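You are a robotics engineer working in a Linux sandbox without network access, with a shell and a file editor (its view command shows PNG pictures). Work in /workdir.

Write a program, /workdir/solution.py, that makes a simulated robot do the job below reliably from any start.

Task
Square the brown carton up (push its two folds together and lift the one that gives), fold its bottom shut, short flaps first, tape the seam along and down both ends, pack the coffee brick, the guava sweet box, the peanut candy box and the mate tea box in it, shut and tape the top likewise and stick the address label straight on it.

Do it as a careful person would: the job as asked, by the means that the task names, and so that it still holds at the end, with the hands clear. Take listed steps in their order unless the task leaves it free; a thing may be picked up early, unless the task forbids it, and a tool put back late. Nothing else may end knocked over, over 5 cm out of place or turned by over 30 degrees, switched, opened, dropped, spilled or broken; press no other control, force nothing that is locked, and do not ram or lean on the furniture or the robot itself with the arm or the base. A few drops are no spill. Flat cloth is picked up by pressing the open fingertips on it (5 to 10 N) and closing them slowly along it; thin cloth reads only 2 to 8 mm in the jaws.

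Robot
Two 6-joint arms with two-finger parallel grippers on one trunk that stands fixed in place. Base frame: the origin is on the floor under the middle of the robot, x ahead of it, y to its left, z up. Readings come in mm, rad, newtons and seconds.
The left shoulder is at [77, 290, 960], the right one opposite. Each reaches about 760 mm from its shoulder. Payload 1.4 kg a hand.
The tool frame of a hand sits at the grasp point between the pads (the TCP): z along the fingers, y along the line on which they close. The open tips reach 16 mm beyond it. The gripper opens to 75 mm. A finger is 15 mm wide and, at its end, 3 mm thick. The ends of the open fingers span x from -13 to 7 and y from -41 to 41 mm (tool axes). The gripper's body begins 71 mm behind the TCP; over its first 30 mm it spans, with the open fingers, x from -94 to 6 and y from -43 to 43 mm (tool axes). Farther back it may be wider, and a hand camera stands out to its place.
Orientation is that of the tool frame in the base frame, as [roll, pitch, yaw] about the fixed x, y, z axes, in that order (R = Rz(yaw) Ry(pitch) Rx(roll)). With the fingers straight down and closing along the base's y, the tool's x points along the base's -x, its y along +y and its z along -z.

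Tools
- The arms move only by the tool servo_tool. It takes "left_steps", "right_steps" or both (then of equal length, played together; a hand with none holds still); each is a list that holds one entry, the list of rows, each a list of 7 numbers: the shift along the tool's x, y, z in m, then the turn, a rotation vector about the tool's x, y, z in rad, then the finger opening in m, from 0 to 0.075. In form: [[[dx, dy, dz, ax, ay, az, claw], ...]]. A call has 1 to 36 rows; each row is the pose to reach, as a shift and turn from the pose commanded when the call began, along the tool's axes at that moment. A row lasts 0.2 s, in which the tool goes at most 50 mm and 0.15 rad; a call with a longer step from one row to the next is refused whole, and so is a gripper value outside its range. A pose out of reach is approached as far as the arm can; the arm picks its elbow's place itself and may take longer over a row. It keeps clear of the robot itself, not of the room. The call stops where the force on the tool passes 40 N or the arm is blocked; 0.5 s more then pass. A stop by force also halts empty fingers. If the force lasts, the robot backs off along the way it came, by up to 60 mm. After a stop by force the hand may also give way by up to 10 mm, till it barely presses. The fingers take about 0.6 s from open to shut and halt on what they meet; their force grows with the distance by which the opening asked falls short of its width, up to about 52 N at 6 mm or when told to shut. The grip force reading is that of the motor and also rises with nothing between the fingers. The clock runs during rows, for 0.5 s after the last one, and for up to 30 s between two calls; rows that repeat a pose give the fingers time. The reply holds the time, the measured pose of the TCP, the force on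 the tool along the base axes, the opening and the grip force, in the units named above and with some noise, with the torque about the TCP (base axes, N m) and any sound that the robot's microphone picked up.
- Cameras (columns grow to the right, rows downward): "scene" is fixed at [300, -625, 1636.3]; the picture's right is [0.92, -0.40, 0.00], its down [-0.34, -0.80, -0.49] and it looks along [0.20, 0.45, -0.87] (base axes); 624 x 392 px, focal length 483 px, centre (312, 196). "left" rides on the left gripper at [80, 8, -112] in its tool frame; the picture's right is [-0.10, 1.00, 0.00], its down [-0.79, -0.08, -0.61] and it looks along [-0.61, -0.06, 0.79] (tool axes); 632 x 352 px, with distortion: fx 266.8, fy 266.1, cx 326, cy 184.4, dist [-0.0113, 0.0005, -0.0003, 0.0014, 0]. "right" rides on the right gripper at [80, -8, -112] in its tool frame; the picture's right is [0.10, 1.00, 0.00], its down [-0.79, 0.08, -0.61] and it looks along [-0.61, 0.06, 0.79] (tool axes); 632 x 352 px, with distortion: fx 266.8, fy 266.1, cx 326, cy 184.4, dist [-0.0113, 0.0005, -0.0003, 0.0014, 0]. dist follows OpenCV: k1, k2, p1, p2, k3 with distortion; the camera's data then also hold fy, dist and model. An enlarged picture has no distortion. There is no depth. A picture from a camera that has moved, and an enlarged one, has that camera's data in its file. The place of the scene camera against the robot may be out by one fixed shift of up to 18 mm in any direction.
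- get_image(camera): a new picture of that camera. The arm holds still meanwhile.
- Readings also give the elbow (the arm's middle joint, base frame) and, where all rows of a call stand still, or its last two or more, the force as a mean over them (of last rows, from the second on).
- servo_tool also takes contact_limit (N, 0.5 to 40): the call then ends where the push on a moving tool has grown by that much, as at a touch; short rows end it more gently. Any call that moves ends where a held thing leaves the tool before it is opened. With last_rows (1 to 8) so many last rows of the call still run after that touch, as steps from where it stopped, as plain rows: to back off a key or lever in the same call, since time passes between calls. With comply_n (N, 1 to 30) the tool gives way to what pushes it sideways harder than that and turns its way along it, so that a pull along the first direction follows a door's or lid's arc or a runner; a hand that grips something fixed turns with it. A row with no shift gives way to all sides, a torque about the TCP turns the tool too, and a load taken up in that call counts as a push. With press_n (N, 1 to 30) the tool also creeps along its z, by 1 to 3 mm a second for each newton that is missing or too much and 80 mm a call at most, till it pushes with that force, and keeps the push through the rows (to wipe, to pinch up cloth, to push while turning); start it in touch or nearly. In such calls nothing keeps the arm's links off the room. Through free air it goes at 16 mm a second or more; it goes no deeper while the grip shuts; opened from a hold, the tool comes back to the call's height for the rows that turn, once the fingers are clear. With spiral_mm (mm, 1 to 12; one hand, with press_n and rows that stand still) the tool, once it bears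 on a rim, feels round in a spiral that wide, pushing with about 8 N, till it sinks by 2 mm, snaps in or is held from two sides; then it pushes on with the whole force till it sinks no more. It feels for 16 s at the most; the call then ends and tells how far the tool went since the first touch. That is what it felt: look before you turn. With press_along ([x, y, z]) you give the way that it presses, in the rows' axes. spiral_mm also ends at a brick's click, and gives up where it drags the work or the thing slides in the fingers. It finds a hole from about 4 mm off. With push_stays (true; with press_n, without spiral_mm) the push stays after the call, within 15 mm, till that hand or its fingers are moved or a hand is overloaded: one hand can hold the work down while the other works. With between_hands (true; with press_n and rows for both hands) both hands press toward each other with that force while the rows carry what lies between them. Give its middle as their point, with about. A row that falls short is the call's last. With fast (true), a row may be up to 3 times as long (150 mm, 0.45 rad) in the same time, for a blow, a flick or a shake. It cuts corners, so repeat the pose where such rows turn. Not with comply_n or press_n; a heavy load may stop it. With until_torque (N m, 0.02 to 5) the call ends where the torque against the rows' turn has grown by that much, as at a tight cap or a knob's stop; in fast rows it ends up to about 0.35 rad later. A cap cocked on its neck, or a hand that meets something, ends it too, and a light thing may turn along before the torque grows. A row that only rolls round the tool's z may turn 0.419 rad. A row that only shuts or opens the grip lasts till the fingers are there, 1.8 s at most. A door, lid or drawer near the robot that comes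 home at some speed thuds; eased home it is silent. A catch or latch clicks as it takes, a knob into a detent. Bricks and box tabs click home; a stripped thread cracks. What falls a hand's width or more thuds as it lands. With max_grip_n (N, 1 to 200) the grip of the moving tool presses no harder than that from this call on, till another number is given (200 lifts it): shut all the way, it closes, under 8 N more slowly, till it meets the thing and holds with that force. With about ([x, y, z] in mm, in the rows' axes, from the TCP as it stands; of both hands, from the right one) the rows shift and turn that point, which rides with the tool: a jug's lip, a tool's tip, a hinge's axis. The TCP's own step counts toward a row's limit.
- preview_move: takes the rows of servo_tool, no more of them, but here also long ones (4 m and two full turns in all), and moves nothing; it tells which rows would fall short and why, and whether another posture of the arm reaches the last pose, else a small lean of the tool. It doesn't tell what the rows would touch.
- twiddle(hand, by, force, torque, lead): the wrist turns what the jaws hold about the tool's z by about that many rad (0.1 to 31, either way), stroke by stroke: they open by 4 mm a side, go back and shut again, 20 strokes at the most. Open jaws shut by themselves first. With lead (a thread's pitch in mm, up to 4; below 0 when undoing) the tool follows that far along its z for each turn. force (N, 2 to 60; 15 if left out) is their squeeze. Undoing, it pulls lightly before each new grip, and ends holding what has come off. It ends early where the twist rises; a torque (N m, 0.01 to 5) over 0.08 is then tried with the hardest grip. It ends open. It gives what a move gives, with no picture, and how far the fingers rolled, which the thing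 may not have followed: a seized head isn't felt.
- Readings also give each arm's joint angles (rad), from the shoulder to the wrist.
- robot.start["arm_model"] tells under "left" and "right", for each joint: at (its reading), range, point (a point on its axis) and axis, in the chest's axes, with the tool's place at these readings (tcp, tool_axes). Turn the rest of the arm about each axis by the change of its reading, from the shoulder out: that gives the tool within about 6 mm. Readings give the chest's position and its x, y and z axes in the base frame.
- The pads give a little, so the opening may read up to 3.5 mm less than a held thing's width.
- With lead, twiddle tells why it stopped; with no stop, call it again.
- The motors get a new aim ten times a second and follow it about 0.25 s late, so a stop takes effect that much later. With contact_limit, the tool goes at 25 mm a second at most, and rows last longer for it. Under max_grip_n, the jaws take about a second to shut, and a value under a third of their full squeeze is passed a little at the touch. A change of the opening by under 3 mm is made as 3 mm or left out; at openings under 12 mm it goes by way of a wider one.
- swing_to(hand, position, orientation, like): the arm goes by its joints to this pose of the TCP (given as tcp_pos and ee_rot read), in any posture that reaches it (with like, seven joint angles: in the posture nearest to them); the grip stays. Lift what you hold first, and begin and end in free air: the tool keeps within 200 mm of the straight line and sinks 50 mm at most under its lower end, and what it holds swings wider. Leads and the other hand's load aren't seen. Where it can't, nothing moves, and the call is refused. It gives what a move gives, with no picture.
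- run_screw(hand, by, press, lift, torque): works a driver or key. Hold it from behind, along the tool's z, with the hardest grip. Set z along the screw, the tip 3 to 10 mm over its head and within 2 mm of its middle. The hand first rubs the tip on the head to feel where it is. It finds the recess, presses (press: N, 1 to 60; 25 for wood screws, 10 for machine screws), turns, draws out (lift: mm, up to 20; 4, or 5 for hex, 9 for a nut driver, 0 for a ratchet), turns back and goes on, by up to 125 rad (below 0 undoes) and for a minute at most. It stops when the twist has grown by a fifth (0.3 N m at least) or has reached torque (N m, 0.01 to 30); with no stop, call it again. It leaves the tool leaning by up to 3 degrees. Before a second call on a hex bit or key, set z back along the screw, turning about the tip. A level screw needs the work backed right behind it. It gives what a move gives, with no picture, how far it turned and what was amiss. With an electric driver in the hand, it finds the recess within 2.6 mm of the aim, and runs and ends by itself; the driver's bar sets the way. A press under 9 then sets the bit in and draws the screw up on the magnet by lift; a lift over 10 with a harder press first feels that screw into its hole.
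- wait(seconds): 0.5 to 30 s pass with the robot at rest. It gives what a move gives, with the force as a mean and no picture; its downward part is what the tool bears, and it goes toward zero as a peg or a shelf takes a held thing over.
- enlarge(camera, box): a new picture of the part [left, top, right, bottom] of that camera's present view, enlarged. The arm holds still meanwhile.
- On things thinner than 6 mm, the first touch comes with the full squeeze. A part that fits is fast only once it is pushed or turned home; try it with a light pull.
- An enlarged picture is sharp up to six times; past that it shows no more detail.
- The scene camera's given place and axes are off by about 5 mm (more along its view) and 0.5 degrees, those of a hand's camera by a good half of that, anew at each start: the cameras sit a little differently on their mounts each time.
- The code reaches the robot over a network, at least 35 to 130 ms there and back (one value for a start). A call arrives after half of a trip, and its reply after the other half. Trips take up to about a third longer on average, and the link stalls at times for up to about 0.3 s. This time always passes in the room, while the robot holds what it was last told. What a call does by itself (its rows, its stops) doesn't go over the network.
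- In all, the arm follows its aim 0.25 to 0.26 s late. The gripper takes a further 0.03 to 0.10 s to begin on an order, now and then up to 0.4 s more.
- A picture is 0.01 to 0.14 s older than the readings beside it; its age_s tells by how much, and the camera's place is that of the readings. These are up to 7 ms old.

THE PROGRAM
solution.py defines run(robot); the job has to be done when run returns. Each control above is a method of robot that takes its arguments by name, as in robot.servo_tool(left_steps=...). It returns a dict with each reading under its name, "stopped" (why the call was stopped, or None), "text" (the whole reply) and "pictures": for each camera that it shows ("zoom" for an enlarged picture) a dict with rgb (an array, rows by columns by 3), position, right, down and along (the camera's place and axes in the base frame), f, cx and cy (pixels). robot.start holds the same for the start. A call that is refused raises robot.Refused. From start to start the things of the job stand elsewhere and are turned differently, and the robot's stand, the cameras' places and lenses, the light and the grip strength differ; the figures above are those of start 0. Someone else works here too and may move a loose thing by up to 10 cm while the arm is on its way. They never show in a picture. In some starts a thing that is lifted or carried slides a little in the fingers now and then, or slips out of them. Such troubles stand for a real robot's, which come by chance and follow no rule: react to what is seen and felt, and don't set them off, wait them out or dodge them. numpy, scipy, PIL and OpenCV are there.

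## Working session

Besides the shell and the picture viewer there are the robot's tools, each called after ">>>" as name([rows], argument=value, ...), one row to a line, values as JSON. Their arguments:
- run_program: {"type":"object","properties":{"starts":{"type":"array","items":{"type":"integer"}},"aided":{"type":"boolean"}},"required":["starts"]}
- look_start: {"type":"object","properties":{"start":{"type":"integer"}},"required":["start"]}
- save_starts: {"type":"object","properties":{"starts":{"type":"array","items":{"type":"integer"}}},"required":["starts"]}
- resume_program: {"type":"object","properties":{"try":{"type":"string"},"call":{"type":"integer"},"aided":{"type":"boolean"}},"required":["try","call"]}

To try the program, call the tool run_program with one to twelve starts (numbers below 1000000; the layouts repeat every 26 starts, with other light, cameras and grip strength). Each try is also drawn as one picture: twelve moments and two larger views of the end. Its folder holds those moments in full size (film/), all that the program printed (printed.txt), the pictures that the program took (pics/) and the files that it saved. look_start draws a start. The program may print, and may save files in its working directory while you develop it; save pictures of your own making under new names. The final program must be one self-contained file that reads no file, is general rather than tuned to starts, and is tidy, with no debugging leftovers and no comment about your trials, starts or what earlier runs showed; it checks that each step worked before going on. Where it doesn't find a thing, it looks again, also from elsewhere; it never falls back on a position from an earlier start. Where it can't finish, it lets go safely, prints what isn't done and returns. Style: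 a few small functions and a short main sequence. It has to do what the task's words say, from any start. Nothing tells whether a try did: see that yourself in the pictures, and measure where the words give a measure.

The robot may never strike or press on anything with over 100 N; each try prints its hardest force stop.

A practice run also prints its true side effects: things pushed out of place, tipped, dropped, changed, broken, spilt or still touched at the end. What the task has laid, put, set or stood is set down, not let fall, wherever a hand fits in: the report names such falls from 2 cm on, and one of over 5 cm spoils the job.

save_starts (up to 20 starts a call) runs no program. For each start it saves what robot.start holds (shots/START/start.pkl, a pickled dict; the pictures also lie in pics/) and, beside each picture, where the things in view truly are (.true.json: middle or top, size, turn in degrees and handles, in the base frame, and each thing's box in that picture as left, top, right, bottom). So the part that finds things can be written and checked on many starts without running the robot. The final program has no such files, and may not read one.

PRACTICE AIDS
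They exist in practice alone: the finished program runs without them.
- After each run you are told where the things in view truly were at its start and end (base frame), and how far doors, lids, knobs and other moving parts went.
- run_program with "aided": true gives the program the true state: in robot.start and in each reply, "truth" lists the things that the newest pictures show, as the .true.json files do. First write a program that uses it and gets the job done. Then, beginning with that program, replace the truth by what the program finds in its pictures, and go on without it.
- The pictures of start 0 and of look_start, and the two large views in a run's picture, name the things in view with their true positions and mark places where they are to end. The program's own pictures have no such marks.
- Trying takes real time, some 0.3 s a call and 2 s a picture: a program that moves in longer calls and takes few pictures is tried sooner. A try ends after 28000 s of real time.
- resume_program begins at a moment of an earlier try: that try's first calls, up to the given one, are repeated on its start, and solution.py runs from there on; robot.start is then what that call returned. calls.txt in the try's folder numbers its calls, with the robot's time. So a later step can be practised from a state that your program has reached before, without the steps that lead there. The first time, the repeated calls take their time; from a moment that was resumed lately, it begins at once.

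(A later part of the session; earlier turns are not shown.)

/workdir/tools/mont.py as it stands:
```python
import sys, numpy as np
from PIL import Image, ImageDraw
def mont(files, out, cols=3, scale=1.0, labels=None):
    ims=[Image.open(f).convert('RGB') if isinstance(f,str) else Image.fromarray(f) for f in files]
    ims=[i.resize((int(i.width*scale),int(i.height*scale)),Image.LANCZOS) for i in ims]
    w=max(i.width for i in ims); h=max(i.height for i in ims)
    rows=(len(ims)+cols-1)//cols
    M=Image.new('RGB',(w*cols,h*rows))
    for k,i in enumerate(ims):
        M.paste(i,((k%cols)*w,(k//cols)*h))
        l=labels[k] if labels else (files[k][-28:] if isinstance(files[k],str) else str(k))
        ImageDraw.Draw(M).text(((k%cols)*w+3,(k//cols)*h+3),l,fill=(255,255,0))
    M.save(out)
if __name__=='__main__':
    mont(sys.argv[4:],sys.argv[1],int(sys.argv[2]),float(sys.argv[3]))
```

>>> run_program(starts=[4])

```text
start 4: the program ran to its end; ended at 12 s after 8 calls; force stops 0; side effects: none; picture: runs/006_start4/film.png
truly, at the start (base frame, mm): brown carton middle [481.0, -140.0, 742.0], turned -95.0 degrees; coffee brick middle [390.0, 188.0, 764.0], turned -88.0 degrees; brown carton inside top [436.0, -137.0, 818.0], turned -95.0 degrees; guava sweet box middle [390.0, 88.0, 761.0], turned -93.0 degrees; peanut candy box middle [476.0, 188.0, 763.0], turned -91.0 degrees; mate tea box middle [476.0, 88.0, 764.0], turned -87.0 degrees; address label middle [576.0, 141.0, 815.0], turned -85.0 degrees; brown carton left bottom flap middle [398.0, -108.0, 748.0], turned to 0.0 degrees (shut 90.0, open 0.0); brown carton front bottom flap middle [392.0, -133.0, 742.0], turned to 0.0 degrees (shut 90.0, open 0.0); brown carton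 left wall middle [483.0, -115.0, 748.0], turned to 2.0 degrees (shut 90.0, open 0.0); brown carton back bottom flap middle [380.0, -282.0, 751.0], turned to 0.0 degrees (shut 90.0, open 0.0); pantry tray middle [433.0, 138.0, 746.0], turned -90.0 degrees; brown carton right bottom flap middle [381.0, -308.0, 744.0], turned to -0.0 degrees (shut 90.0, open 0.0); brown carton back wall middle [468.0, -290.0, 751.0], turned to 178.0 degrees (shut 90.0, open 0.0); brown carton left top flap middle [567.0, -122.0, 748.0], turned to 0.0 degrees (shut 90.0, open 0.0); brown carton right wall middle [466.0, -315.0, 744.0], turned to 2.0 degrees (shut 90.0, open 0.0)
truly, at the end (base frame, mm): brown carton middle [481.0, -140.0, 742.0], turned -95.0 degrees; coffee brick middle [390.0, 188.0, 764.0], turned -88.0 degrees; brown carton inside top [436.0, -137.0, 818.0], turned -95.0 degrees; guava sweet box middle [390.0, 88.0, 761.0], turned -93.0 degrees; peanut candy box middle [476.0, 188.0, 763.0], turned -91.0 degrees; mate tea box middle [476.0, 88.0, 764.0], turned -87.0 degrees; address label middle [576.0, 141.0, 815.0], turned -85.0 degrees; brown carton right wall middle [466.0, -315.0, 744.0], turned to 2.0 degrees (shut 90.0, open 0.0); red tape gun middle [509.0, -458.0, 769.0], turned -3.0 degrees; brown carton back wall middle [468.0, -290.0, 751.0], turned to 178.0 degrees (shut 90.0, open 0.0); brown carton right bottom flap middle [381.0, -308.0, 744.0], turned to -0.0 degrees (shut 90.0, open 0.0); brown carton back bottom flap middle [380.0, -282.0, 751.0], turned to 0.0 degrees (shut 90.0, open 0.0); brown carton back top flap middle [557.0, -297.0, 751.0], turned to 0.0 degrees (shut 90.0, open 0.0); brown carton front bottom flap middle [392.0, -133.0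, 742.0], turned to 0.0 degrees (shut 90.0, open 0.0); brown carton front top flap middle [569.0, -148.0, 742.0], turned to 0.0 degrees (shut 90.0, open 0.0); brown carton left wall middle [483.0, -115.0, 748.0], turned to 2.0 degrees (shut 90.0, open 0.0)
truly, parts that move: brown carton left bottom flap turns from 90 (shut) to 0 (open) degrees: 0 at the start, 0 to 0 on the way, 0 at the end; brown carton front bottom flap turns from 90 (shut) to 0 (open) degrees: 0 at the start, 0 to 0 on the way, 0 at the end; brown carton left wall turns from 90 (shut) to 0 (open) degrees: 2 at the start, 2 to 2 on the way, 2 at the end; brown carton back bottom flap turns from 90 (shut) to 0 (open) degrees: 0 at the start, 0 to 0 on the way, 0 at the end; brown carton right bottom flap turns from 90 (shut) to 0 (open) degrees: -0 at the start, -0 to -0 on the way, -0 at the end; brown carton back wall turns from 90 (shut) to 0 (open) degrees: 178 at the start, 178 to 178 on the way, 178 at the end; brown carton left top flap turns from 90 (shut) to 0 (open) degrees: 0 at the start, 0 to 0 on the way, 0 at the end; brown carton right wall turns from 90 (shut) to 0 (open) degrees: 2 at the start, 2 to 2 on the way, 2 at the end
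.574, -0.22]
right_elbow: [282.0, -351.1, 1122.9]
right joints allow a turn about the tool's z of: [2.269, -1.745]
chest position: [0.0, 0.1, 959.8]
chest axes: [[1.0, 0.0, 0.0001], [0.0, 1.0, -0.0001], [-0.0001, 0.0001, 1.0]]
stopped in row 32 (right hand): the force on the tool changed by as much as was asked; the commanded pose now lies on the row's line, as far along as the tool got
['stopped', 'text', 'time_s', 'left_tcp_pos', 'left_ee_rot', 'left_wrist_force', 'left_moment', 'left_grip_width', 'left_grip_force', 'left_joint angles', 'left_elbow', 'right_tcp_pos', 'right_ee_rot', 'right_wrist_force', 'right_moment', 'right_grip_width', 'right_grip_force', 'right_joint angles', 'right_elbow', "right joints allow a turn about the tool's z of", 'chest position', 'chest axes', 'stopped in row 32 (right hand)', 'pictures'] [] stopped in row 32 (right hand): the force on the tool changed by as much as was asked; the commanded pose now lies on the row's line, as far along as the tool got
6.0773491859436035
----- wait
time_s: 11.6
left_tcp_pos: [294.3, 158.3, 1020.7]
left_ee_rot: [-3.133, 0.003, 3.133]
left_wrist_force: [1.5, -0.7, 0.3]
left_mean force: [0.36, -0.21, 0.41]
left_moment: [0.02, 0.01, 0.01]
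left_grip_width: 75.1
left_grip_force: 0.0
left_joint angles: [0.468, 0.159, 0.0, 1.491, 1.485, 1.564, 0.461]
left_elbow: [115.1, 272.1, 1221.0]
right_tcp_pos: [449.5, -400.4, 756.0]
right_ee_rot: [-3.138, -0.004, 3.135]
right_wrist_force: [1.3, 0.0, 3.5]
right_mean force: [1.82, -0.09, 4.15]
right_moment: [-0.02, 0.01, -0.01]
right_grip_width: 0.0
right_grip_force: 42.6
right_joint angles: [-0.227, 0.906, 0.0, 1.433, 0.806, 1.574, -0.22]
right_elbow: [282.0, -351.1, 1122.9]
chest position: [-0.1, 0.1, 959.8]
chest axes: [[1.0, 0.0, 0.0001], [0.0, 1.0, -0.0001], [-0.0001, 0.0001, 1.0]]
['stopped', 'text', 'time_s', 'left_tcp_pos', 'left_ee_rot', 'left_wrist_force', 'left_mean force', 'left_moment', 'left_grip_width', 'left_grip_force', 'left_joint angles', 'left_elbow', 'right_tcp_pos', 'right_ee_rot', 'right_wrist_force', 'right_mean force', 'right_moment', 'right_grip_width', 'right_grip_force', 'right_joint angles', 'right_elbow', 'chest position', 'chest axes', 'pictures'] [] None
7.219606876373291
----- img
taken
['stopped', 'text', 'taken', 'pictures'] ['right'] None
7.6489691734313965
----- zoom
1.74 times; it has an f, cx and cy of its own
['stopped', 'text', '1.74 times; it has an f, cx and cy of its own', 'pictures'] ['zoom'] None
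7.970385789871216
```

```bash
cd /workdir; d=$(ls -d runs/* | tail -1); cat $d/printed.txt; cat $d/calls.txt; ls $d/pics
```

```text
----- up
time_s: 1.6
left_tcp_pos: [294.2, 158.2, 1020.7]
left_ee_rot: [-3.133, 0.003, 3.133]
left_wrist_force: [-0.7, 0.4, 0.6]
left_moment: [0.01, 0.02, 0.0]
left_grip_width: 75.1
left_grip_force: 0.0
left_joint angles: [0.469, 0.159, 0.0, 1.491, 1.485, 1.564, 0.461]
left_elbow: [115.1, 272.1, 1221.0]
right_tcp_pos: [317.0, -108.6, 1021.9]
right_ee_rot: [3.135, 0.014, -3.131]
right_wrist_force: [-1.9, -1.6, -1.2]
right_moment: [-0.01, 0.0, -0.01]
right_grip_width: 75.1
right_grip_force: 0.0
right_joint angles: [0.567, 0.335, 0.0, 1.262, 1.529, 1.573, 0.557]
right_elbow: [150.0, -243.0, 1209.1]
right hand out of reach, approached as far as the arm can: row 5 (row 5: joint 4 at its end (1 is at the shoulder); short by 11.0 mm and 0.0 rad)
right joints allow a turn about the tool's z of: [1.396, -2.793]
chest position: [0.0, 0.0, 959.8]
chest axes: [[1.0, 0.0, 0.0], [0.0, 1.0, 0.0], [0.0, 0.0, 1.0]]
['stopped', 'text', 'time_s', 'left_tcp_pos', 'left_ee_rot', 'left_wrist_force', 'left_moment', 'left_grip_width', 'left_grip_force', 'left_joint angles', 'left_elbow', 'right_tcp_pos', 'right_ee_rot', 'right_wrist_force', 'right_moment', 'right_grip_width', 'right_grip_force', 'right_joint angles', 'right_elbow', 'right hand out of reach, approached as far as the arm can', "right joints allow a turn about the tool's z of", 'chest position', 'chest axes', 'pictures'] [] None
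0.955418586730957
----- prev
right hand would fall short: row 1, 2 (row 1: joint 4 at its end (1 is at the shoulder); short by 99.0 mm and 0.0 rad; no clear posture reaches the last pose from here)
['stopped', 'text', 'right hand would fall short', 'pictures'] [] None
1.0848157405853271
----- prev
right hand would fall short: row 1 (row 1: joint 4 at its end (1 is at the shoulder); short by 9.0 mm and 0.0 rad; no clear posture reaches the last pose from here; it does with the tool turned by [0.262, 0.0, 0.0] rad about the base axes)
['stopped', 'text', 'right hand would fall short', 'pictures'] [] None
1.1721258163452148
----- swing
time_s: 3.0
left_tcp_pos: [294.3, 158.1, 1020.7]
left_ee_rot: [-3.133, 0.003, 3.133]
left_wrist_force: [-0.4, 0.0, -0.1]
left_moment: [0.02, 0.02, 0.01]
left_grip_width: 75.1
left_grip_force: 0.0
left_joint angles: [0.469, 0.159, 0.0, 1.491, 1.485, 1.564, 0.461]
left_elbow: [115.1, 272.1, 1221.0]
right_tcp_pos: [446.4, -398.5, 901.1]
right_ee_rot: [-3.138, -0.009, 3.105]
right_wrist_force: [-2.7, 0.8, -0.7]
right_moment: [0.0, 0.04, -0.03]
right_grip_width: 75.1
right_grip_force: 0.1
right_joint angles: [-0.227, 0.71, 0.0, 1.175, 1.264, 1.576, -0.19]
right_elbow: [247.2, -343.0, 1160.0]
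chest position: [0.0, -0.1, 959.8]
chest axes: [[1.0, -0.0001, 0.0], [0.0001, 1.0, 0.0], [0.0, 0.0, 1.0]]
['stopped', 'text', 'time_s', 'left_tcp_pos', 'left_ee_rot', 'left_wrist_force', 'left_moment', 'left_grip_width', 'left_grip_force', 'left_joint angles', 'left_elbow', 'right_tcp_pos', 'right_ee_rot', 'right_wrist_force', 'right_moment', 'right_grip_width', 'right_grip_force', 'right_joint angles', 'right_elbow', 'chest position', 'chest axes', 'pictures'] [] None
1.9829106330871582
----- down
time_s: 10.0
left_tcp_pos: [294.3, 158.3, 1020.7]
left_ee_rot: [-3.133, 0.003, 3.133]
left_wrist_force: [0.1, -0.1, -0.4]
left_moment: [0.0, -0.02, -0.01]
left_grip_width: 75.1
left_grip_force: 0.1
left_joint angles: [0.468, 0.159, 0.0, 1.491, 1.485, 1.564, 0.461]
left_elbow: [115.1, 272.1, 1221.0]
right_tcp_pos: [449.4, -400.4, 756.0]
right_ee_rot: [-3.138, -0.004, 3.135]
right_wrist_force: [2.0, 0.2, 4.5]
right_moment: [0.03, 0.05, -0.04]
right_grip_width: 0.0
right_grip_force: 42.6
right_joint angles: [-0.227, 0.906, 0.0, 1.433, 0.806, 1.574, -0.22]
right_elbow: [282.0, -351.1, 1122.9]
right joints allow a turn about the tool's z of: [2.269, -1.745]
chest position: [0.0, 0.1, 959.8]
chest axes: [[1.0, 0.0, 0.0001], [0.0, 1.0, -0.0001], [-0.0001, 0.0001, 1.0]]
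stopped in row 32 (right hand): the force on the tool changed by as much as was asked; the commanded pose now lies on the row's line, as far along as the tool got
['stopped', 'text', 'time_s', 'left_tcp_pos', 'left_ee_rot', 'left_wrist_force', 'left_moment', 'left_grip_width', 'left_grip_force', 'left_joint angles', 'left_elbow', 'right_tcp_pos', 'right_ee_rot', 'right_wrist_force', 'right_moment', 'right_grip_width', 'right_grip_force', 'right_joint angles', 'right_elbow', "right joints allow a turn about the tool's z of", 'chest position', 'chest axes', 'stopped in row 32 (right hand)', 'pictures'] [] stopped in row 32 (right hand): the force on the tool changed by as much as was asked; the commanded pose now lies on the row's line, as far along as the tool got
6.0773491859436035
----- wait
time_s: 11.6
left_tcp_pos: [294.3, 158.3, 1020.7]
left_ee_rot: [-3.133, 0.003, 3.133]
left_wrist_force: [1.5, -0.7, 0.3]
left_mean force: [0.36, -0.21, 0.41]
left_moment: [0.02, 0.01, 0.01]
left_grip_width: 75.1
left_grip_force: 0.0
left_joint angles: [0.468, 0.159, 0.0, 1.491, 1.485, 1.564, 0.461]
left_elbow: [115.1, 272.1, 1221.0]
right_tcp_pos: [449.5, -400.4, 756.0]
right_ee_rot: [-3.138, -0.004, 3.135]
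right_wrist_force: [1.3, 0.0, 3.5]
right_mean force: [1.82, -0.09, 4.15]
right_moment: [-0.02, 0.01, -0.01]
right_grip_width: 0.0
right_grip_force: 42.6
right_joint angles: [-0.227, 0.906, 0.0, 1.433, 0.806, 1.574, -0.22]
right_elbow: [282.0, -351.1, 1122.9]
chest position: [-0.1, 0.1, 959.8]
chest axes: [[1.0, 0.0, 0.0001], [0.0, 1.0, -0.0001], [-0.0001, 0.0001, 1.0]]
['stopped', 'text', 'time_s', 'left_tcp_pos', 'left_ee_rot', 'left_wrist_force', 'left_mean force', 'left_moment', 'left_grip_width', 'left_grip_force', 'left_joint angles', 'left_elbow', 'right_tcp_pos', 'right_ee_rot', 'right_wrist_force', 'right_mean force', 'right_moment', 'right_grip_width', 'right_grip_force', 'right_joint angles', 'right_elbow', 'chest position', 'chest axes', 'pictures'] [] None
7.219606876373291
----- img
taken
['stopped', 'text', 'taken', 'pictures'] ['right'] None
7.6489691734313965
----- zoom
1.74 times; it has an f, cx and cy of its own
['stopped', 'text', '1.74 times; it has an f, cx and cy of its own', 'pictures'] ['zoom'] None
7.970385789871216
1 1.6 s servo_tool
2 1.6 s preview_move
3 1.7 s preview_move
4 3.0 s swing_to
5 10.0 s servo_tool
6 11.6 s wait
7 11.7 s get_image
8 11.8 s enlarge
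000_left.json
000_left.png
000_right.json
000_right.png
000_scene.json
000_scene.png
008_right.json
008_right.png
009_zoom.json
009_zoom.png
```

```bash
cd /workdir; cat > tools/camerr.py <<'E'
import json,pickle,numpy as np,cv2,itertools
from scipy.optimize import least_squares
from scipy.spatial.transform import Rotation as Ro
np.set_printoptions(precision=1,suppress=True,linewidth=150)
def corners(t):
    c=np.array(t['centre']);s=np.array(t['size'])/2
    R=Ro.from_euler('z',t['yaw'],degrees=True).as_matrix()
    return np.array([c+R@(s*np.array(k)) for k in itertools.product((-1,1),repeat=3)])
for s in range(26):
    st=pickle.load(open(f'shots/{s}/start.pkl','rb'))
    for cam in ('left','right','scene'):
        p=st['pictures'][cam]; H,W=p['rgb'].shape[:2]
        T=[t for t in json.load(open(f'shots/{s}/pics/000_{cam}.true.json'))['things'] if 'box' in t and t['name'] in('coffee brick','guava sweet box','peanut candy box','mate tea box','pantry tray')]
        if len(T)<4: continue
        R0=np.array([p['right'],p['down'],p['along']]).T; c0=np.array(p['position'])
        def res(x):
            R=Ro.from_rotvec(x[3:]).as_matrix()@R0;c=c0+x[:3];o=[]
            for t in T:
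                q=(corners(t)-c)@R; u=q[:,:2]/q[:,2:]
                if 'dist' in p:
                    r2=(u**2).sum(1)[:,None]; u=u*(1+p['dist'][0]*r2+p['dist'][1]*r2*r2)
                u=u*[p['f'],p.get('fy',p['f'])]+[p['cx'],p['cy']]
                o+=list(np.r_[u.min(0),u.max(0)]-t['box'])
            return np.r_[o,x[:3]/30]
        r=least_squares(res,np.zeros(6),loss='cauchy',f_scale=2,x_scale=[1,1,1,.003,.003,.003])
        print(s,cam,len(T),'dpos',r.x[:3],'drot',np.degrees(r.x[3:]),'med',np.median(abs(r.fun)).round(1),'r0',np.median(abs(res(np.zeros(6)))).round(1), p['rgb'].shape,p['f'])
E
python3 tools/camerr.py | head -50
```

```text
0 left 5 dpos [-5.3  9.9 -2.9] drot [ 1.  -0.2 -2.4] med 0.3 r0 3.6 (352, 632, 3) 266.8
0 right 5 dpos [-11.    5.   10.4] drot [ 2.  -2.9 -2.8] med 0.5 r0 10.0 (352, 632, 3) 266.8
0 scene 4 dpos [-12.3 -15.1   5.3] drot [-0.7 -2.3  1.7] med 0.4 r0 4.8 (392, 624, 3) 483.4
1 left 5 dpos [-15.1   8.8   9.5] drot [ 2.1 -2.6 -1.4] med 0.4 r0 1.9 (352, 632, 3) 266.8
1 right 5 dpos [-3.3  1.5  1.2] drot [-2.9 -1.3 -0.1] med 0.4 r0 4.8 (352, 632, 3) 266.8
1 scene 5 dpos [-9.1  7.8 10.7] drot [ 0.2 -0.7 -0.2] med 0.4 r0 1.8 (392, 624, 3) 538.5
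2 left 5 dpos [-0.2 -3.9  3.9] drot [0.8 0.8 2.3] med 0.3 r0 3.1 (352, 632, 3) 266.8
2 right 5 dpos [-8.6 -7.1  7.5] drot [ 0.3 -1.3  2.7] med 0.3 r0 7.8 (352, 632, 3) 266.8
2 scene 5 dpos [-16.5 -30.3  26.4] drot [-0.5 -0.   0.1] med 0.7 r0 2.1 (392, 624, 3) 538.5
3 left 5 dpos [-7.1 -6.   3.8] drot [-1.  -3.2  0.2] med 0.4 r0 8.8 (352, 632, 3) 266.8
3 right 5 dpos [-10.    1.2  26.8] drot [-1.3  3.1 -1.5] med 0.6 r0 5.9 (352, 632, 3) 266.8
3 scene 5 dpos [ -5.5 -21.6  15.6] drot [-0.5  0.1  0.8] med 0.5 r0 4.7 (392, 624, 3) 418.5
4 left 5 dpos [-1.2  2.  -2.9] drot [-2.   0.3  2.6] med 0.3 r0 1.3 (352, 632, 3) 266.8
4 right 5 dpos [-8.4  8.9 -0.9] drot [-0.5 -2.7 -2.5] med 0.4 r0 9.7 (352, 632, 3) 266.8
4 scene 5 dpos [-14.4  -1.3  -2.8] drot [-0.5 -0.3  0.3] med 0.2 r0 5.7 (392, 624, 3) 448.7
5 left 4 dpos [ 24.   36.8 -20.7] drot [-5.2  1.7 -2.2] med 0.8 r0 4.0 (352, 632, 3) 266.8
5 right 4 dpos [ 1.  -2.5  2.8] drot [-2.2  0.2  2.9] med 0.4 r0 8.7 (352, 632, 3) 266.8
5 scene 4 dpos [-32.7  -8.4  38.8] drot [-1.9 -2.7  0.4] med 0.9 r0 1.6 (392, 624, 3) 536.6
6 left 5 dpos [ 4.  14.1 -5.7] drot [-0.8  1.2 -1.1] med 0.9 r0 7.1 (352, 632, 3) 266.8
6 right 5 dpos [ 1.9 -8.6 -2. ] drot [ 0.3 -3.5  2.9] med 0.6 r0 4.7 (352, 632, 3) 266.8
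6 scene 5 dpos [-17.9   5.6   1.6] drot [ 0.1 -0.2 -0. ] med 0.4 r0 3.9 (392, 624, 3) 511.4
7 left 5 dpos [-10.3  -8.1   6.5] drot [-0.1 -1.2  6.3] med 0.4 r0 21.3 (352, 632, 3) 266.8
7 right 5 dpos [-2.7 -5.8 -1.8] drot [ 0.4 -1.5  0.6] med 0.5 r0 2.6 (352, 632, 3) 266.8
7 scene 5 dpos [ -8.5 -24.   -8.6] drot [-0.2 -0.7  1.2] med 0.3 r0 4.4 (392, 624, 3) 538.5
8 left 4 dpos [ -9.3 -28.6  23.5] drot [2.7 0.1 3.5] med 0.6 r0 7.5 (352, 632, 3) 266.8
8 right 4 dpos [-13.3  14.4   3.7] drot [-3.  -2.9 -3.9] med 0.5 r0 17.3 (352, 632, 3) 266.8
8 scene 4 dpos [ 2.9 -1.7 13.1] drot [ 0.9 -0.  -0. ] med 0.2 r0 3.1 (392, 624, 3) 538.5
9 left 5 dpos [-0.6 13.1 18.4] drot [-0.6  0.4 -0.9] med 0.5 r0 2.9 (352, 632, 3) 266.8
9 right 5 dpos [ 7.2 -4.   8.7] drot [-1.4  2.9 -1.2] med 0.4 r0 6.6 (352, 632, 3) 266.8
9 scene 5 dpos [-6.8 34.3  5.4] drot [-0.3 -0.   0.3] med 0.5 r0 5.3 (392, 624, 3) 535.4
10 left 4 dpos [5.7 0.9 8.8] drot [ 1.5  1.3 -2.8] med 0.3 r0 7.2 (352, 632, 3) 266.8
10 right 4 dpos [-3.7 -5.8 12.7] drot [-0.4  1.5  2.8] med 0.4 r0 14.6 (352, 632, 3) 266.8
10 scene 4 dpos [-50.  -18.4   3.1] drot [-0.8 -2.7  0.7] med 0.6 r0 4.0 (392, 624, 3) 538.5
11 left 4 dpos [15.8  9.7  6.3] drot [-0.8  4.1 -2.7] med 0.5 r0 13.5 (352, 632, 3) 266.8
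11 right 4 dpos [-4.3  1.9 -1. ] drot [ 0.3 -1.9 -0.6] med 0.4 r0 2.1 (352, 632, 3) 266.8
11 scene 4 dpos [-13.8 -16.9   7.4] drot [-0.1 -0.2 -0.3] med 0.2 r0 1.3 (392, 624, 3) 538.5
12 left 5 dpos [-8.  10.7 14.1] drot [ 2.4 -2.5  1.6] med 0.5 r0 11.1 (352, 632, 3) 266.8
12 right 5 dpos [-9.7  1.6  9. ] drot [ 0.7 -1.7 -3.4] med 0.6 r0 6.5 (352, 632, 3) 266.8
12 scene 5 dpos [-6.3 -0.2  6.1] drot [ 0.3  0.5 -0.7] med 0.4 r0 5.3 (392, 624, 3) 538.5
13 left 5 dpos [ 4.2 14.1  2.6] drot [-0.2 -0.8  1.7] med 0.5 r0 13.0 (352, 632, 3) 266.8
13 right 5 dpos [-12.5   3.8  -1.6] drot [ 1.4 -4.4 -1.6] med 0.4 r0 5.6 (352, 632, 3) 266.8
13 scene 5 dpos [-32.8 -19.8   3.1] drot [-0.6 -1.4 -0. ] med 0.6 r0 1.6 (392, 624, 3) 535.7
14 left 5 dpos [ 8.9 -0.4 12.5] drot [-2.4  4.7  0.5] med 0.3 r0 4.4 (352, 632, 3) 266.8
14 right 5 dpos [ 2.  -8.6 10.5] drot [1.5 1.4 1.5] med 0.7 r0 3.4 (352, 632, 3) 266.8
14 scene 5 dpos [1.3 7.  3. ] drot [ 0.5 -0.4 -0.8] med 0.3 r0 3.8 (392, 624, 3) 538.5
15 left 5 dpos [ 5.4 -6.2 -0.3] drot [ 2.3 -1.   1.1] med 0.3 r0 7.8 (352, 632, 3) 266.8
15 right 5 dpos [-4.8  0.3  7.3] drot [-0.3 -0.5 -1. ] med 0.3 r0 2.3 (352, 632, 3) 266.8
15 scene 5 dpos [-12.5  -2.5  -1. ] drot [-1.2 -1.3  0.1] med 0.4 r0 2.8 (392, 624, 3) 421.8
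16 left 4 dpos [ 16.2 -10.6  23.1] drot [-3.3  7.5  2.4] med 0.4 r0 4.8 (352, 632, 3) 266.8
16 right 4 dpos [-13.4  10.5   6.1] drot [-0.2 -1.4 -3.5] med 0.3 r0 2.8 (352, 632, 3) 266.8
```

```bash
cd /workdir; python3 - <<'E'
import pickle,numpy as np
from scipy.spatial.transform import Rotation as Ro
np.set_printoptions(precision=3,suppress=True,linewidth=150)
# bring arm model to the zero configuration
for s in (0,1,5,9):
  st=pickle.load(open(f'shots/{s}/start.pkl','rb'))
  for h in ('left','right'):
    m=st['arm_model'][h]; at=np.array(m['at']); P=np.array(m['point']); A=np.array(m['axis'])
    ref=np.array([0,0,0,np.pi/2,np.pi/2,np.pi/2,0])
    T=np.eye(4); out=[]
    for i in (0,1,3,4,5,6):
        out.append((T[:3,:3]@P[i]+T[:3,3],T[:3,:3]@A[i]))
        R=Ro.from_rotvec(A[i]/np.linalg.norm(A[i])*(ref[i]-at[i])).as_matrix(); M=np.eye(4);M[:3,:3]=R;M[:3,3]=P[i]-R@P[i];T=T@M
    if s<2:
      print(s,h)
      for p,a in out: print('  ',p,a)
    print('  tcp',T[:3,:3]@m['tcp']+T[:3,3],(T[:3,:3]@np.array(m['tool_axes']).T).ravel())
E
```

```text
0 left
   [ 60.  300.  -40.9] [ 0.  0. -1.]
   [ 79.962 300.01    0.   ] [0. 1. 0.]
   [ 80.005 299.949 263.999] [0. 1. 0.]
   [324.958 299.987 324.001] [0. 1. 0.]
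   [364.488 300.024 250.067] [ 1. -0.  0.]
   [325.004 300.027 214.695] [-0. -0.  1.]
  tcp [280.993 300.042  83.729] [-1.  0.  0.  0.  1.  0. -0.  0. -1.]
0 right
   [  60.  -300.   -40.9] [0. 0. 1.]
   [  79.953 -299.98     0.   ] [-0.  1.  0.]
   [  80.028 -299.941  263.976] [-0.  1. -0.]
   [ 325.062 -299.983  323.991] [-0.  1. -0.]
   [ 364.504 -299.943  250.041] [-1.  0. -0.]
   [ 325.052 -300.011  214.688] [ 0. -0. -1.]
  tcp [ 281.031 -300.032   83.693] [-1.  0.  0. -0.  1. -0.  0. -0. -1.]
1 left
   [ 60.  300.  -40.9] [ 0.  0. -1.]
   [ 80.    299.958  -0.   ] [0. 1. 0.]
   [ 80.009 300.001 263.953] [0. 1. 0.]
   [324.983 299.932 324.01 ] [0. 1. 0.]
   [364.552 300.009 249.982] [ 1. -0.  0.]
   [325.008 300.029 214.709] [-0.  0.  1.]
  tcp [281.083 300.015  83.683] [-1. -0.  0.  0.  1. -0. -0. -0. -1.]
1 right
   [  60.  -300.   -40.9] [0. 0. 1.]
   [  79.997 -299.926    0.   ] [-0.  1.  0.]
   [  80.085 -299.953  263.996] [-0.  1. -0.]
   [ 325.052 -299.952  323.977] [-0.  1. -0.]
   [ 364.522 -299.942  249.979] [-1. -0.  0.]
   [ 325.037 -299.957  214.674] [-0. -0. -1.]
  tcp [ 281.017 -300.033   83.68 ] [-1. -0. -0.  0.  1. -0.  0. -0. -1.]
  tcp [280.952 300.025  83.681] [-1.  0. -0.  0.  1. -0.  0. -0. -1.]
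  tcp [ 281.047 -300.013   83.622] [-1. -0. -0. -0.  1.  0.  0. -0. -1.]
  tcp [280.966 299.93   83.768] [-1.  0.  0.  0.  1. -0.  0. -0. -1.]
  tcp [ 280.996 -300.054   83.698] [-1.  0.  0.  0.  1. -0. -0. -0. -1.]
```

```bash
cd /workdir; mkdir -p dev; cat > dev/kin.py <<'E'
import numpy as np
from scipy.spatial.transform import Rotation

PI = np.pi
SIDE = {"left": 1.0, "right": -1.0}
Q_LOW = np.array([-2.583, -1.535, 0.035, -1.535, 0.035, -2.059])
Q_HIGH = np.array([3.019, 2.059, 3.054, 1.535, 3.106, 2.059])
X, Y, Z = np.eye(3)
TABLE = 740.0


def vec(*a):
    return np.array(a, float)


def unit(v):
    return np.asarray(v, float) / np.linalg.norm(v)


def rot(axis, deg):
    x, y, z = unit(axis)
    k = np.array([[0, -z, y], [z, 0, -x], [-y, x, 0]])
    a = np.radians(deg)
    return np.eye(3) + np.sin(a) * k + (1 - np.cos(a)) * k @ k


def pose(p=(0, 0, 0), r=None):
    t = np.eye(4)
    t[:3, 3] = p
    if r is not None:
        t[:3, :3] = r
    return t


def inv(t):
    return pose(-t[:3, :3].T @ t[:3, 3], t[:3, :3].T)


def at(t, p):
    return np.asarray(p, float) @ t[:3, :3].T + t[:3, 3]


def rotvec(r):
    return Rotation.from_matrix(r).as_rotvec()


def from_rotvec(v):
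    return Rotation.from_rotvec(v).as_matrix()


def axes(z, x):
    """The turn whose z axis is z and whose x axis lies nearest to x."""
    z = unit(z)
    y = unit(np.cross(z, x))
    return np.column_stack([np.cross(y, z), y, z])


def blend(a, b, s):
    turn = from_rotvec(s * rotvec(a[:3, :3].T @ b[:3, :3]))
    return pose(a[:3, 3] + s * (b[:3, 3] - a[:3, 3]), a[:3, :3] @ turn)


def links(hand, q):
    """Frames of the six joints and of the tool."""
    s = SIDE[hand]
    d = np.degrees(q)
    steps = [pose((60, 300 * s, 960), rot(Z, -s * d[0])), pose((20, 0, 0), rot(Y, d[1])),
             pose((0, 0, 264), rot(Y, d[2] - 90)), pose((245, 0, 60), rot(Y, d[3] - 90)),
             pose((0, 0, -74), rot(X, s * (d[4] - 90))), pose((0, 0, 0), rot(Z, s * d[5])),
             pose((-44, 0, -166.3), np.diag([-1.0, 1, -1]))]
    out = [steps[0]]
    for step in steps[1:]:
        out.append(out[-1] @ step)
    return out


def fk(hand, q):
    return links(hand, q)[-1]


def ik(hand, t):
    """Joint angles for a tool pose, elbow up; None if it is too far."""
    s = SIDE[hand]
    w = at(t, (-44, 0, -166.3)) - vec(60, 300 * s, 960)
    yaw = np.arctan2(w[1], w[0])
    r = rot(Z, -np.degrees(yaw)) @ t[:3, :3] @ np.diag([-1.0, 1, -1])
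    pitch = np.arctan2(r[0, 2], r[2, 2])
    side = -np.arcsin(np.clip(r[1, 2], -1, 1))
    roll = np.arctan2(r[1, 0], r[1, 1])
    u, v = np.hypot(w[0], w[1]) - 20 + 74 * np.sin(pitch), w[2] + 74 * np.cos(pitch)
    fore = np.hypot(245, 60)
    c = (u * u + v * v - 264 ** 2 - fore ** 2) / (2 * 264 * fore)
    if abs(c) > 1:
        return None
    bend = np.arccos(c)
    q2 = np.arctan2(u, v) - np.arctan2(fore * np.sin(bend), 264 + fore * np.cos(bend))
    q3 = bend + np.arctan2(60, 245)
    return vec(-s * yaw, q2, q3, pitch - q2 - q3 + PI, s * side + PI / 2, s * roll)


def margin(hand, t):
    """How far (degrees) the joint nearest to its end stays from it at this tool pose."""
    q = ik(hand, t)
    if q is None:
        return -90.0
    return np.degrees(min((q - Q_LOW).min(), (Q_HIGH - q).min(), q[2] - 0.5))


DOWN = np.diag([-1.0, 1, -1])
E
python3 - <<'E'
import sys; sys.path.insert(0,'/workdir/dev')
from kin import *
import pickle
np.set_printoptions(precision=3,suppress=True,linewidth=150)
for s in (0,1,5):
  st=pickle.load(open(f'/workdir/shots/{s}/start.pkl','rb'))
  for h in SIDE:
    q=np.delete(st[h+'_joint angles'],2); T=fk(h,q)
    print(T[:3,3]-st[h+'_tcp_pos'], np.degrees(rotvec(T[:3,:3].T@Rotation.from_euler('xyz',st[h+'_ee_rot']).as_matrix())), ik(h,T)-q)
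rng=np.random.default_rng(0);bad=0
for i in range(1000):
    q=rng.uniform([-1,0,.4,-1.5,.1,-2],[1,1.2,2,1.5,3,2]);h=('left','right')[i%2]
    r=ik(h,fk(h,q)); bad+= r is None or abs(r-q).max()>1e-6
print(bad)
E
```

```text
[ 0.125  0.033 -0.379] [ 0.022 -0.003 -0.024] [ 0. -0.  0. -0.  0.  0.]
[0.26  0.375 0.047] [0.028 0.039 0.082] [ 0.  0.  0. -0.  0.  0.]
[-0.292  0.036 -0.055] [-0.026  0.068  0.024] [ 0.  0.  0. -0.  0.  0.]
[0.243 0.082 0.081] [-0.048  0.082 -0.035] [ 0. -0.  0. -0.  0.  0.]
[-0.074  0.014  0.014] [ 0.014  0.056 -0.034] [ 0. -0.  0. -0.  0.  0.]
[-0.17  -0.074 -0.283] [-0.064 -0.002  0.081] [ 0.  0. -0.  0.  0.  0.]
35
```

```bash
cd /workdir; cat > dev/rig.py <<'E'
from kin import *
import re


class Rig:
    """The two arms: keeps the commanded poses and turns waypoints into rows."""

    def __init__(self, robot):
        self.robot = robot
        self.now = robot.start
        self.cmd = {h: self.read(h) for h in SIDE}
        self.jaw = {h: 75.0 for h in SIDE}

    def call(self, name, **args):
        reply = getattr(self.robot, name)(**args)
        if "time_s" in reply:
            self.now = reply
        return reply

    def read(self, hand):
        return pose(self.now[hand + "_tcp_pos"], Rotation.from_euler("xyz", self.now[hand + "_ee_rot"]).as_matrix())

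    def joints(self, hand):
        return np.delete(np.array(self.now[hand + "_joint angles"], float), 2)

    def force(self, hand):
        return np.array(self.now.get(hand + "_mean force", self.now[hand + "_wrist_force"]), float)

    def width(self, hand):
        return self.now[hand + "_grip_width"]

    def swing(self, hand, t):
        like = np.insert(ik(hand, t), 2, 0.0)
        self.call("swing_to", hand=hand, position=t[:3, 3].tolist(),
                  orientation=Rotation.from_matrix(t[:3, :3]).as_euler("xyz").tolist(), like=like.tolist())
        self.cmd[hand] = t.copy()

    def play(self, rows, **options):
        """rows: for each hand that moves, a list of (pose, opening). Tells whether a touch ended it."""
        for first in range(0, len(next(iter(rows.values()))), 36):
            part = {h: r[first:first + 36] for h, r in rows.items()}
            steps = {}
            for h, r in part.items():
                rel = [(inv(self.cmd[h]) @ t, w) for t, w in r]
                steps[h + "_steps"] = [[[*(t[:3, 3] / 1000), *rotvec(t[:3, :3]), w / 1000] for t, w in rel]]
            reply = self.call("servo_tool", **steps, **options)
            if reply["stopped"]:
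                found = re.search(r"row (\d+)", reply["stopped"])
                for h, r in part.items():
                    self.after_stop(h, r, int(found.group(1)) if found else len(r))
                return True
            for h, r in part.items():
                self.cmd[h], self.jaw[h] = r[-1]
        return False

    def after_stop(self, hand, rows, row):
        track = [self.cmd[hand]] + [t for t, _ in rows[:row]]
        a, b = track[-2:]
        way = b[:3, 3] - a[:3, 3]
        s = (self.read(hand)[:3, 3] - a[:3, 3]) @ way / max(way @ way, 1e-6)
        t = blend(a, b, np.clip(s, 0, 1))
        t[:3, 3] = a[:3, 3] + s * way
        self.cmd[hand], self.jaw[hand] = t, rows[row - 1][1]

    def move(self, speed=150.0, spin=40.0, jaw=None, hold=0, **args):
        """Straight moves through waypoints (left=..., right=...), both hands in step."""
        ways = {h: np.reshape(args.pop(h), (-1, 4, 4)) for h in SIDE if args.get(h) is not None}
        jaws = {h: (jaw or {}).get(h, self.jaw[h]) for h in ways}
        rows, last = {h: [] for h in ways}, dict(self.cmd)
        for k in range(max(len(w) for w in ways.values())):
            goal = {h: w[min(k, len(w) - 1)] for h, w in ways.items()}
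            need = max(max(np.linalg.norm(goal[h][:3, 3] - last[h][:3, 3]) / speed,
                           np.degrees(np.linalg.norm(rotvec(last[h][:3, :3].T @ goal[h][:3, :3]))) / spin) for h in ways)
            n = max(1, int(np.ceil(need / 0.2 - 1e-6)))
            for h in ways:
                rows[h] += [(blend(last[h], goal[h], (i + 1) / n), jaws[h]) for i in range(n)]
            last.update(goal)
        for h in ways:
            rows[h] += [rows[h][-1]] * hold
        return self.play(rows, **args)

    def go(self, hand, t, jaw=None, **args):
        return self.move(**{hand: t}, jaw=None if jaw is None else {hand: jaw}, **args)

    def shift(self, hand, d, **args):
        return self.go(hand, pose(d) @ self.cmd[hand], **args)

    def grip(self, hand, jaw, **args):
        return self.go(hand, self.cmd[hand], jaw=jaw, hold=1, **args)
E
cat > dev/h.py <<'E'
"""Development harness: log, checkpoints, truth, pictures."""
import os, pickle, sys, time, traceback, json
from PIL import Image
from rig import *
np.set_printoptions(precision=1, suppress=True, linewidth=170)
CK='/workdir/ck'
def log(*a):
    with open('log.txt','a') as f: print(*a,file=f)
class Dev(Rig):
    def __init__(self, robot, ck=None):
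        super().__init__(robot)
        self.n=0; self.truth={}; self.mem={}; self.k=0; self.trace=[]
        if ck:
            d=pickle.load(open(f'{CK}/{ck}.pkl','rb')); d.pop('dir'); self.__dict__.update(d); self.k=0
        self.take(robot.start)
    def take(self, r):
        for t in r.get('truth',[]) or []: self.truth[t['name'].replace('brown carton ','')]=dict(t,n=self.n)
    def call(self, name, **args):
        if name=='servo_tool':
            for h in SIDE:
                if h+'_steps' in args:
                    m=[margin(h,self.cmd[h]@pose(np.array(r[:3])*1000,from_rotvec(r[3:6]))) for r in args[h+'_steps'][0]]
                    if min(m)<0.5: log('!! reach',h,np.round(m))
        self.n+=1
        r=super().call(name,**args); self.take(r)
        if r['stopped']: log('  #',self.n,'STOP',r['stopped'][:150])
        for line in r['text'].split('\n'):
            if name in('servo_tool','swing_to','wait') and not re.match(r"(time_s|left_|right_|chest|(left|right) joints allow|stopped)",line): log('  #',self.n,line[:200])
        return r
    def save(self, name):
        os.makedirs(CK,exist_ok=True)
        d={k:v for k,v in self.__dict__.items() if k not in('robot',)}; d['dir']=os.getcwd()
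        pickle.dump(d,open(f'{CK}/{name}.pkl','wb')); log(f'CHECKPOINT {name}: try {os.path.basename(os.getcwd())} call {self.n}')
    def st(self, tag='', hands=SIDE):
        s=f'[{self.n} t={self.now["time_s"]:.0f}] {tag}'
        for h in hands:
            r=self.read(h);c=self.cmd[h]
            s+=f' | {h[0]} {r[:3,3]} e{r[:3,3]-c[:3,3]} a{np.degrees(rotvec(r[:3,:3]@c[:3,:3].T))} F{self.force(h)} w{self.width(h)}'
        log(s)
    def pic(self, tag, cam='scene', box=None, about=None, half=250):
        if about is not None:
            p=self.mem.get('scene') or self.robot.start['pictures']['scene']
            q=np.array([p['right'],p['down'],p['along']])@(np.array(about)-p['position'])
            u=q[:2]/q[2]*p['f']+[p['cx'],p['cy']]; r=half/q[2]*p['f']
            box=[int(max(0,u[0]-r*1.3)),int(max(0,u[1]-r)),int(min(624,u[0]+r*1.3)),int(min(392,u[1]+r))]
        r=self.call('enlarge',camera=cam,box=box) if box else self.call('get_image',camera=cam)
        p=list(r['pictures'].values())[0]
        self.k+=1; Image.fromarray(p['rgb']).save(f'v{self.k:02d}_{tag}.png')
        return p
    def angles(self):
        log('   angles',{k.replace(' flap','').replace('bottom','B').replace('top','T'):int(t['now']) for k,t in self.truth.items() if 'now' in t and t['n']>=self.n-1}, 'carton',[self.truth['brown carton'].get(k) for k in('centre','yaw','tilt','n')] if 'brown carton' in self.truth else None)
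def runner(robot, f, ck=None):
    g=Dev(robot,ck)
    if not ck: g.mem['scene']={k:v for k,v in robot.start['pictures']['scene'].items() if k!='rgb'}
    t=time.time()
    try: f(g)
    except Exception: log(traceback.format_exc())
    log('real %.0f s'%(time.time()-t))
E
cat > tools/last.sh <<'E'
#!/bin/bash
# show log of last run and make a montage of its v*.png ; usage: last.sh cols scale [n-th last]
cd /workdir; d=$(ls -d runs/* | sort -V | tail -${3:-1} | head -1); echo $d; cat $d/log.txt 2>/dev/null | cut -c1-330
f=$(ls $d/v*.png 2>/dev/null); [ -n "$f" ] && python3 tools/mont.py view/m.png ${1:-3} ${2:-1.0} $f
exit 0
E
chmod +x tools/last.sh
cat > solution.py <<'E'
import sys; sys.path.insert(0,'/workdir/dev')
from h import *
CAM={'left':vec(80,8,-112),'right':vec(80,-8,-112)}
def camrot(h):
    s=SIDE[h]; return axes((-0.61,-0.06*s,0.79),(-0.1*s,1,0))
def look_from(h,c,target,yaw):
    # tool pose whose camera sits at c and looks at target
    down=rot(Z,yaw)@Y
    R=axes(np.array(target)-c,down)@camrot(h).T
    return pose(c-R@CAM[h],R)
def main(g):
    data=[]
    g.swing('left',pose((300,400,950),DOWN)); g.swing('right',pose((330,-350,950),DOWN))
    g.pic('s')
    # gun close-ups
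    for i,(c,t) in enumerate([((500,-460,1080),(505,-460,760)),((600,-440,1010),(605,-440,760)),((400,-470,1030),(430,-470,760))]):
        T=look_from('right',vec(*c),t,0); log(margin('right',T),T[:3,3])
        g.go('right',T); g.st('gun',['right'])
        p=g.pic('g','right'); z=g.pic('gz','right',box=[166,60,486,238]); data.append(dict(h='right',q=g.joints('right'),pic=p,zoom=z))
    log(g.truth['red tape gun'])
    pickle.dump(data,open('gun.pkl','wb'))
def run(robot): runner(robot,main)
E
```

```text
(no output)
```

>>> run_program(starts=[4], aided=true)

```text
start 4: the program ran to its end; ended at 8 s after 12 calls; force stops 0; side effects: none; picture: runs/007_start4/film.png
truly, at the start (base frame, mm): brown carton middle [481.0, -140.0, 742.0], turned -95.0 degrees; coffee brick middle [390.0, 188.0, 764.0], turned -88.0 degrees; brown carton inside top [436.0, -137.0, 818.0], turned -95.0 degrees; guava sweet box middle [390.0, 88.0, 761.0], turned -93.0 degrees; peanut candy box middle [476.0, 188.0, 763.0], turned -91.0 degrees; mate tea box middle [476.0, 88.0, 764.0], turned -87.0 degrees; address label middle [576.0, 141.0, 815.0], turned -85.0 degrees; brown carton left bottom flap middle [398.0, -108.0, 748.0], turned to 0.0 degrees (shut 90.0, open 0.0); brown carton front bottom flap middle [392.0, -133.0, 742.0], turned to 0.0 degrees (shut 90.0, open 0.0); brown carton left wall middle [483.0, -115.0, 748.0], turned to 2.0 degrees (shut 90.0, open 0.0); brown carton back bottom flap middle [380.0, -282.0, 751.0], turned to 0.0 degrees (shut 90.0, open 0.0); pantry tray middle [433.0, 138.0, 746.0], turned -90.0 degrees; brown carton right bottom flap middle [381.0, -308.0, 744.0], turned to -0.0 degrees (shut 90.0, open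 0.0); brown carton back wall middle [468.0, -290.0, 751.0], turned to 178.0 degrees (shut 90.0, open 0.0); brown carton left top flap middle [567.0, -122.0, 748.0], turned to 0.0 degrees (shut 90.0, open 0.0); brown carton right wall middle [466.0, -315.0, 744.0], turned to 2.0 degrees (shut 90.0, open 0.0)
truly, at the end (base frame, mm): brown carton middle [481.0, -140.0, 742.0], turned -95.0 degrees; coffee brick middle [390.0, 188.0, 764.0], turned -88.0 degrees; brown carton inside top [436.0, -137.0, 818.0], turned -95.0 degrees; guava sweet box middle [390.0, 88.0, 761.0], turned -93.0 degrees; peanut candy box middle [476.0, 188.0, 763.0], turned -91.0 degrees; mate tea box middle [476.0, 88.0, 764.0], turned -87.0 degrees; address label middle [576.0, 141.0, 815.0], turned -85.0 degrees; brown carton right bottom flap middle [381.0, -308.0, 744.0], turned to -0.0 degrees (shut 90.0, open 0.0); brown carton back bottom flap middle [380.0, -282.0, 751.0], turned to 0.0 degrees (shut 90.0, open 0.0); brown carton right wall middle [466.0, -315.0, 744.0], turned to 2.0 degrees (shut 90.0, open 0.0); brown carton back wall middle [468.0, -290.0, 751.0], turned to 178.0 degrees (shut 90.0, open 0.0); red tape gun middle [509.0, -458.0, 769.0], turned -3.0 degrees; pantry tray middle [433.0, 138.0, 746.0], turned -90.0 degrees; brown carton front bottom flap middle [392.0, -133.0, 742.0], turned to 0.0 degrees (shut 90.0, open 0.0); brown carton back top flap middle [557.0, -297.0, 751.0], turned to 0.0 degrees (shut 90.0, open 0.0); brown carton left bottom flap middle [398.0, -108.0, 748.0], turned to 0.0 degrees (shut 90.0, open 0.0)
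truly, parts that move: brown carton left bottom flap turns from 90 (shut) to 0 (open) degrees: 0 at the start, 0 to 0 on the way, 0 at the end; brown carton front bottom flap turns from 90 (shut) to 0 (open) degrees: 0 at the start, 0 to 0 on the way, 0 at the end; brown carton left wall turns from 90 (shut) to 0 (open) degrees: 2 at the start, 2 to 2 on the way, 2 at the end; brown carton back bottom flap turns from 90 (shut) to 0 (open) degrees: 0 at the start, 0 to 0 on the way, 0 at the end; brown carton right bottom flap turns from 90 (shut) to 0 (open) degrees: -0 at the start, -0 to -0 on the way, -0 at the end; brown carton back wall turns from 90 (shut) to 0 (open) degrees: 178 at the start, 178 to 178 on the way, 178 at the end; brown carton left top flap turns from 90 (shut) to 0 (open) degrees: 0 at the start, 0 to 0 on the way, 0 at the end; brown carton right wall turns from 90 (shut) to 0 (open) degrees: 2 at the start, 2 to 2 on the way, 2 at the end
```

```bash
/workdir/tools/last.sh
```

```text
runs/007_start4
-90.0 [ 497.  -459.9  942.2]
!! reach right [ 12.   3.  -8. -90. -90. -90. -90.]
  # 4 right hand out of reach, approached as far as the arm can: row 3 (row 3: joint 4 at its end (1 is at the shoulder); short by 19.0 mm and 0.07 rad)
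[4 t=4] gun | r [ 389.8 -385.8  945.2] e[-107.2   74.1    3. ] a[  1.2 -26.    3. ] F[-3.   0.6 -1. ] w75.1
-90.0 [ 597.6 -439.9  872.2]
!! reach right [-90. -90. -90. -90. -90.]
  # 7 right hand out of reach, approached as far as the arm can: row 1 (row 1: joint 4 at its end (1 is at the shoulder); short by 19.0 mm and 0.0 rad)
[7 t=5] gun | r [ 392.5 -384.7  943.8] e[-205.1   55.2   71.6] a[  1.3 -25.    3.3] F[-1.8  0.5 -1. ] w75.1
-90.0 [ 410.1 -469.9  892.5]
!! reach right [-90. -90. -90. -90. -90. -90. -90.]
[10 t=8] gun | r [ 211.  -422.7  885.1] e[-199.1   47.2   -7.4] a[  1.3 -23.7   2.3] F[ 0.5 -0.6 -0.9] w75.1
{'name': 'red tape gun', 'centre': [509.0, -458.0, 769.0], 'size': [307.0, 125.0, 58.0], 'yaw': -3.0, 'tilt': 0, 'foot_top_z': [740.0, 798.0], 'handles': [[414.0, -471.0, 769.0]], 'n': 12}
real 8 s
```

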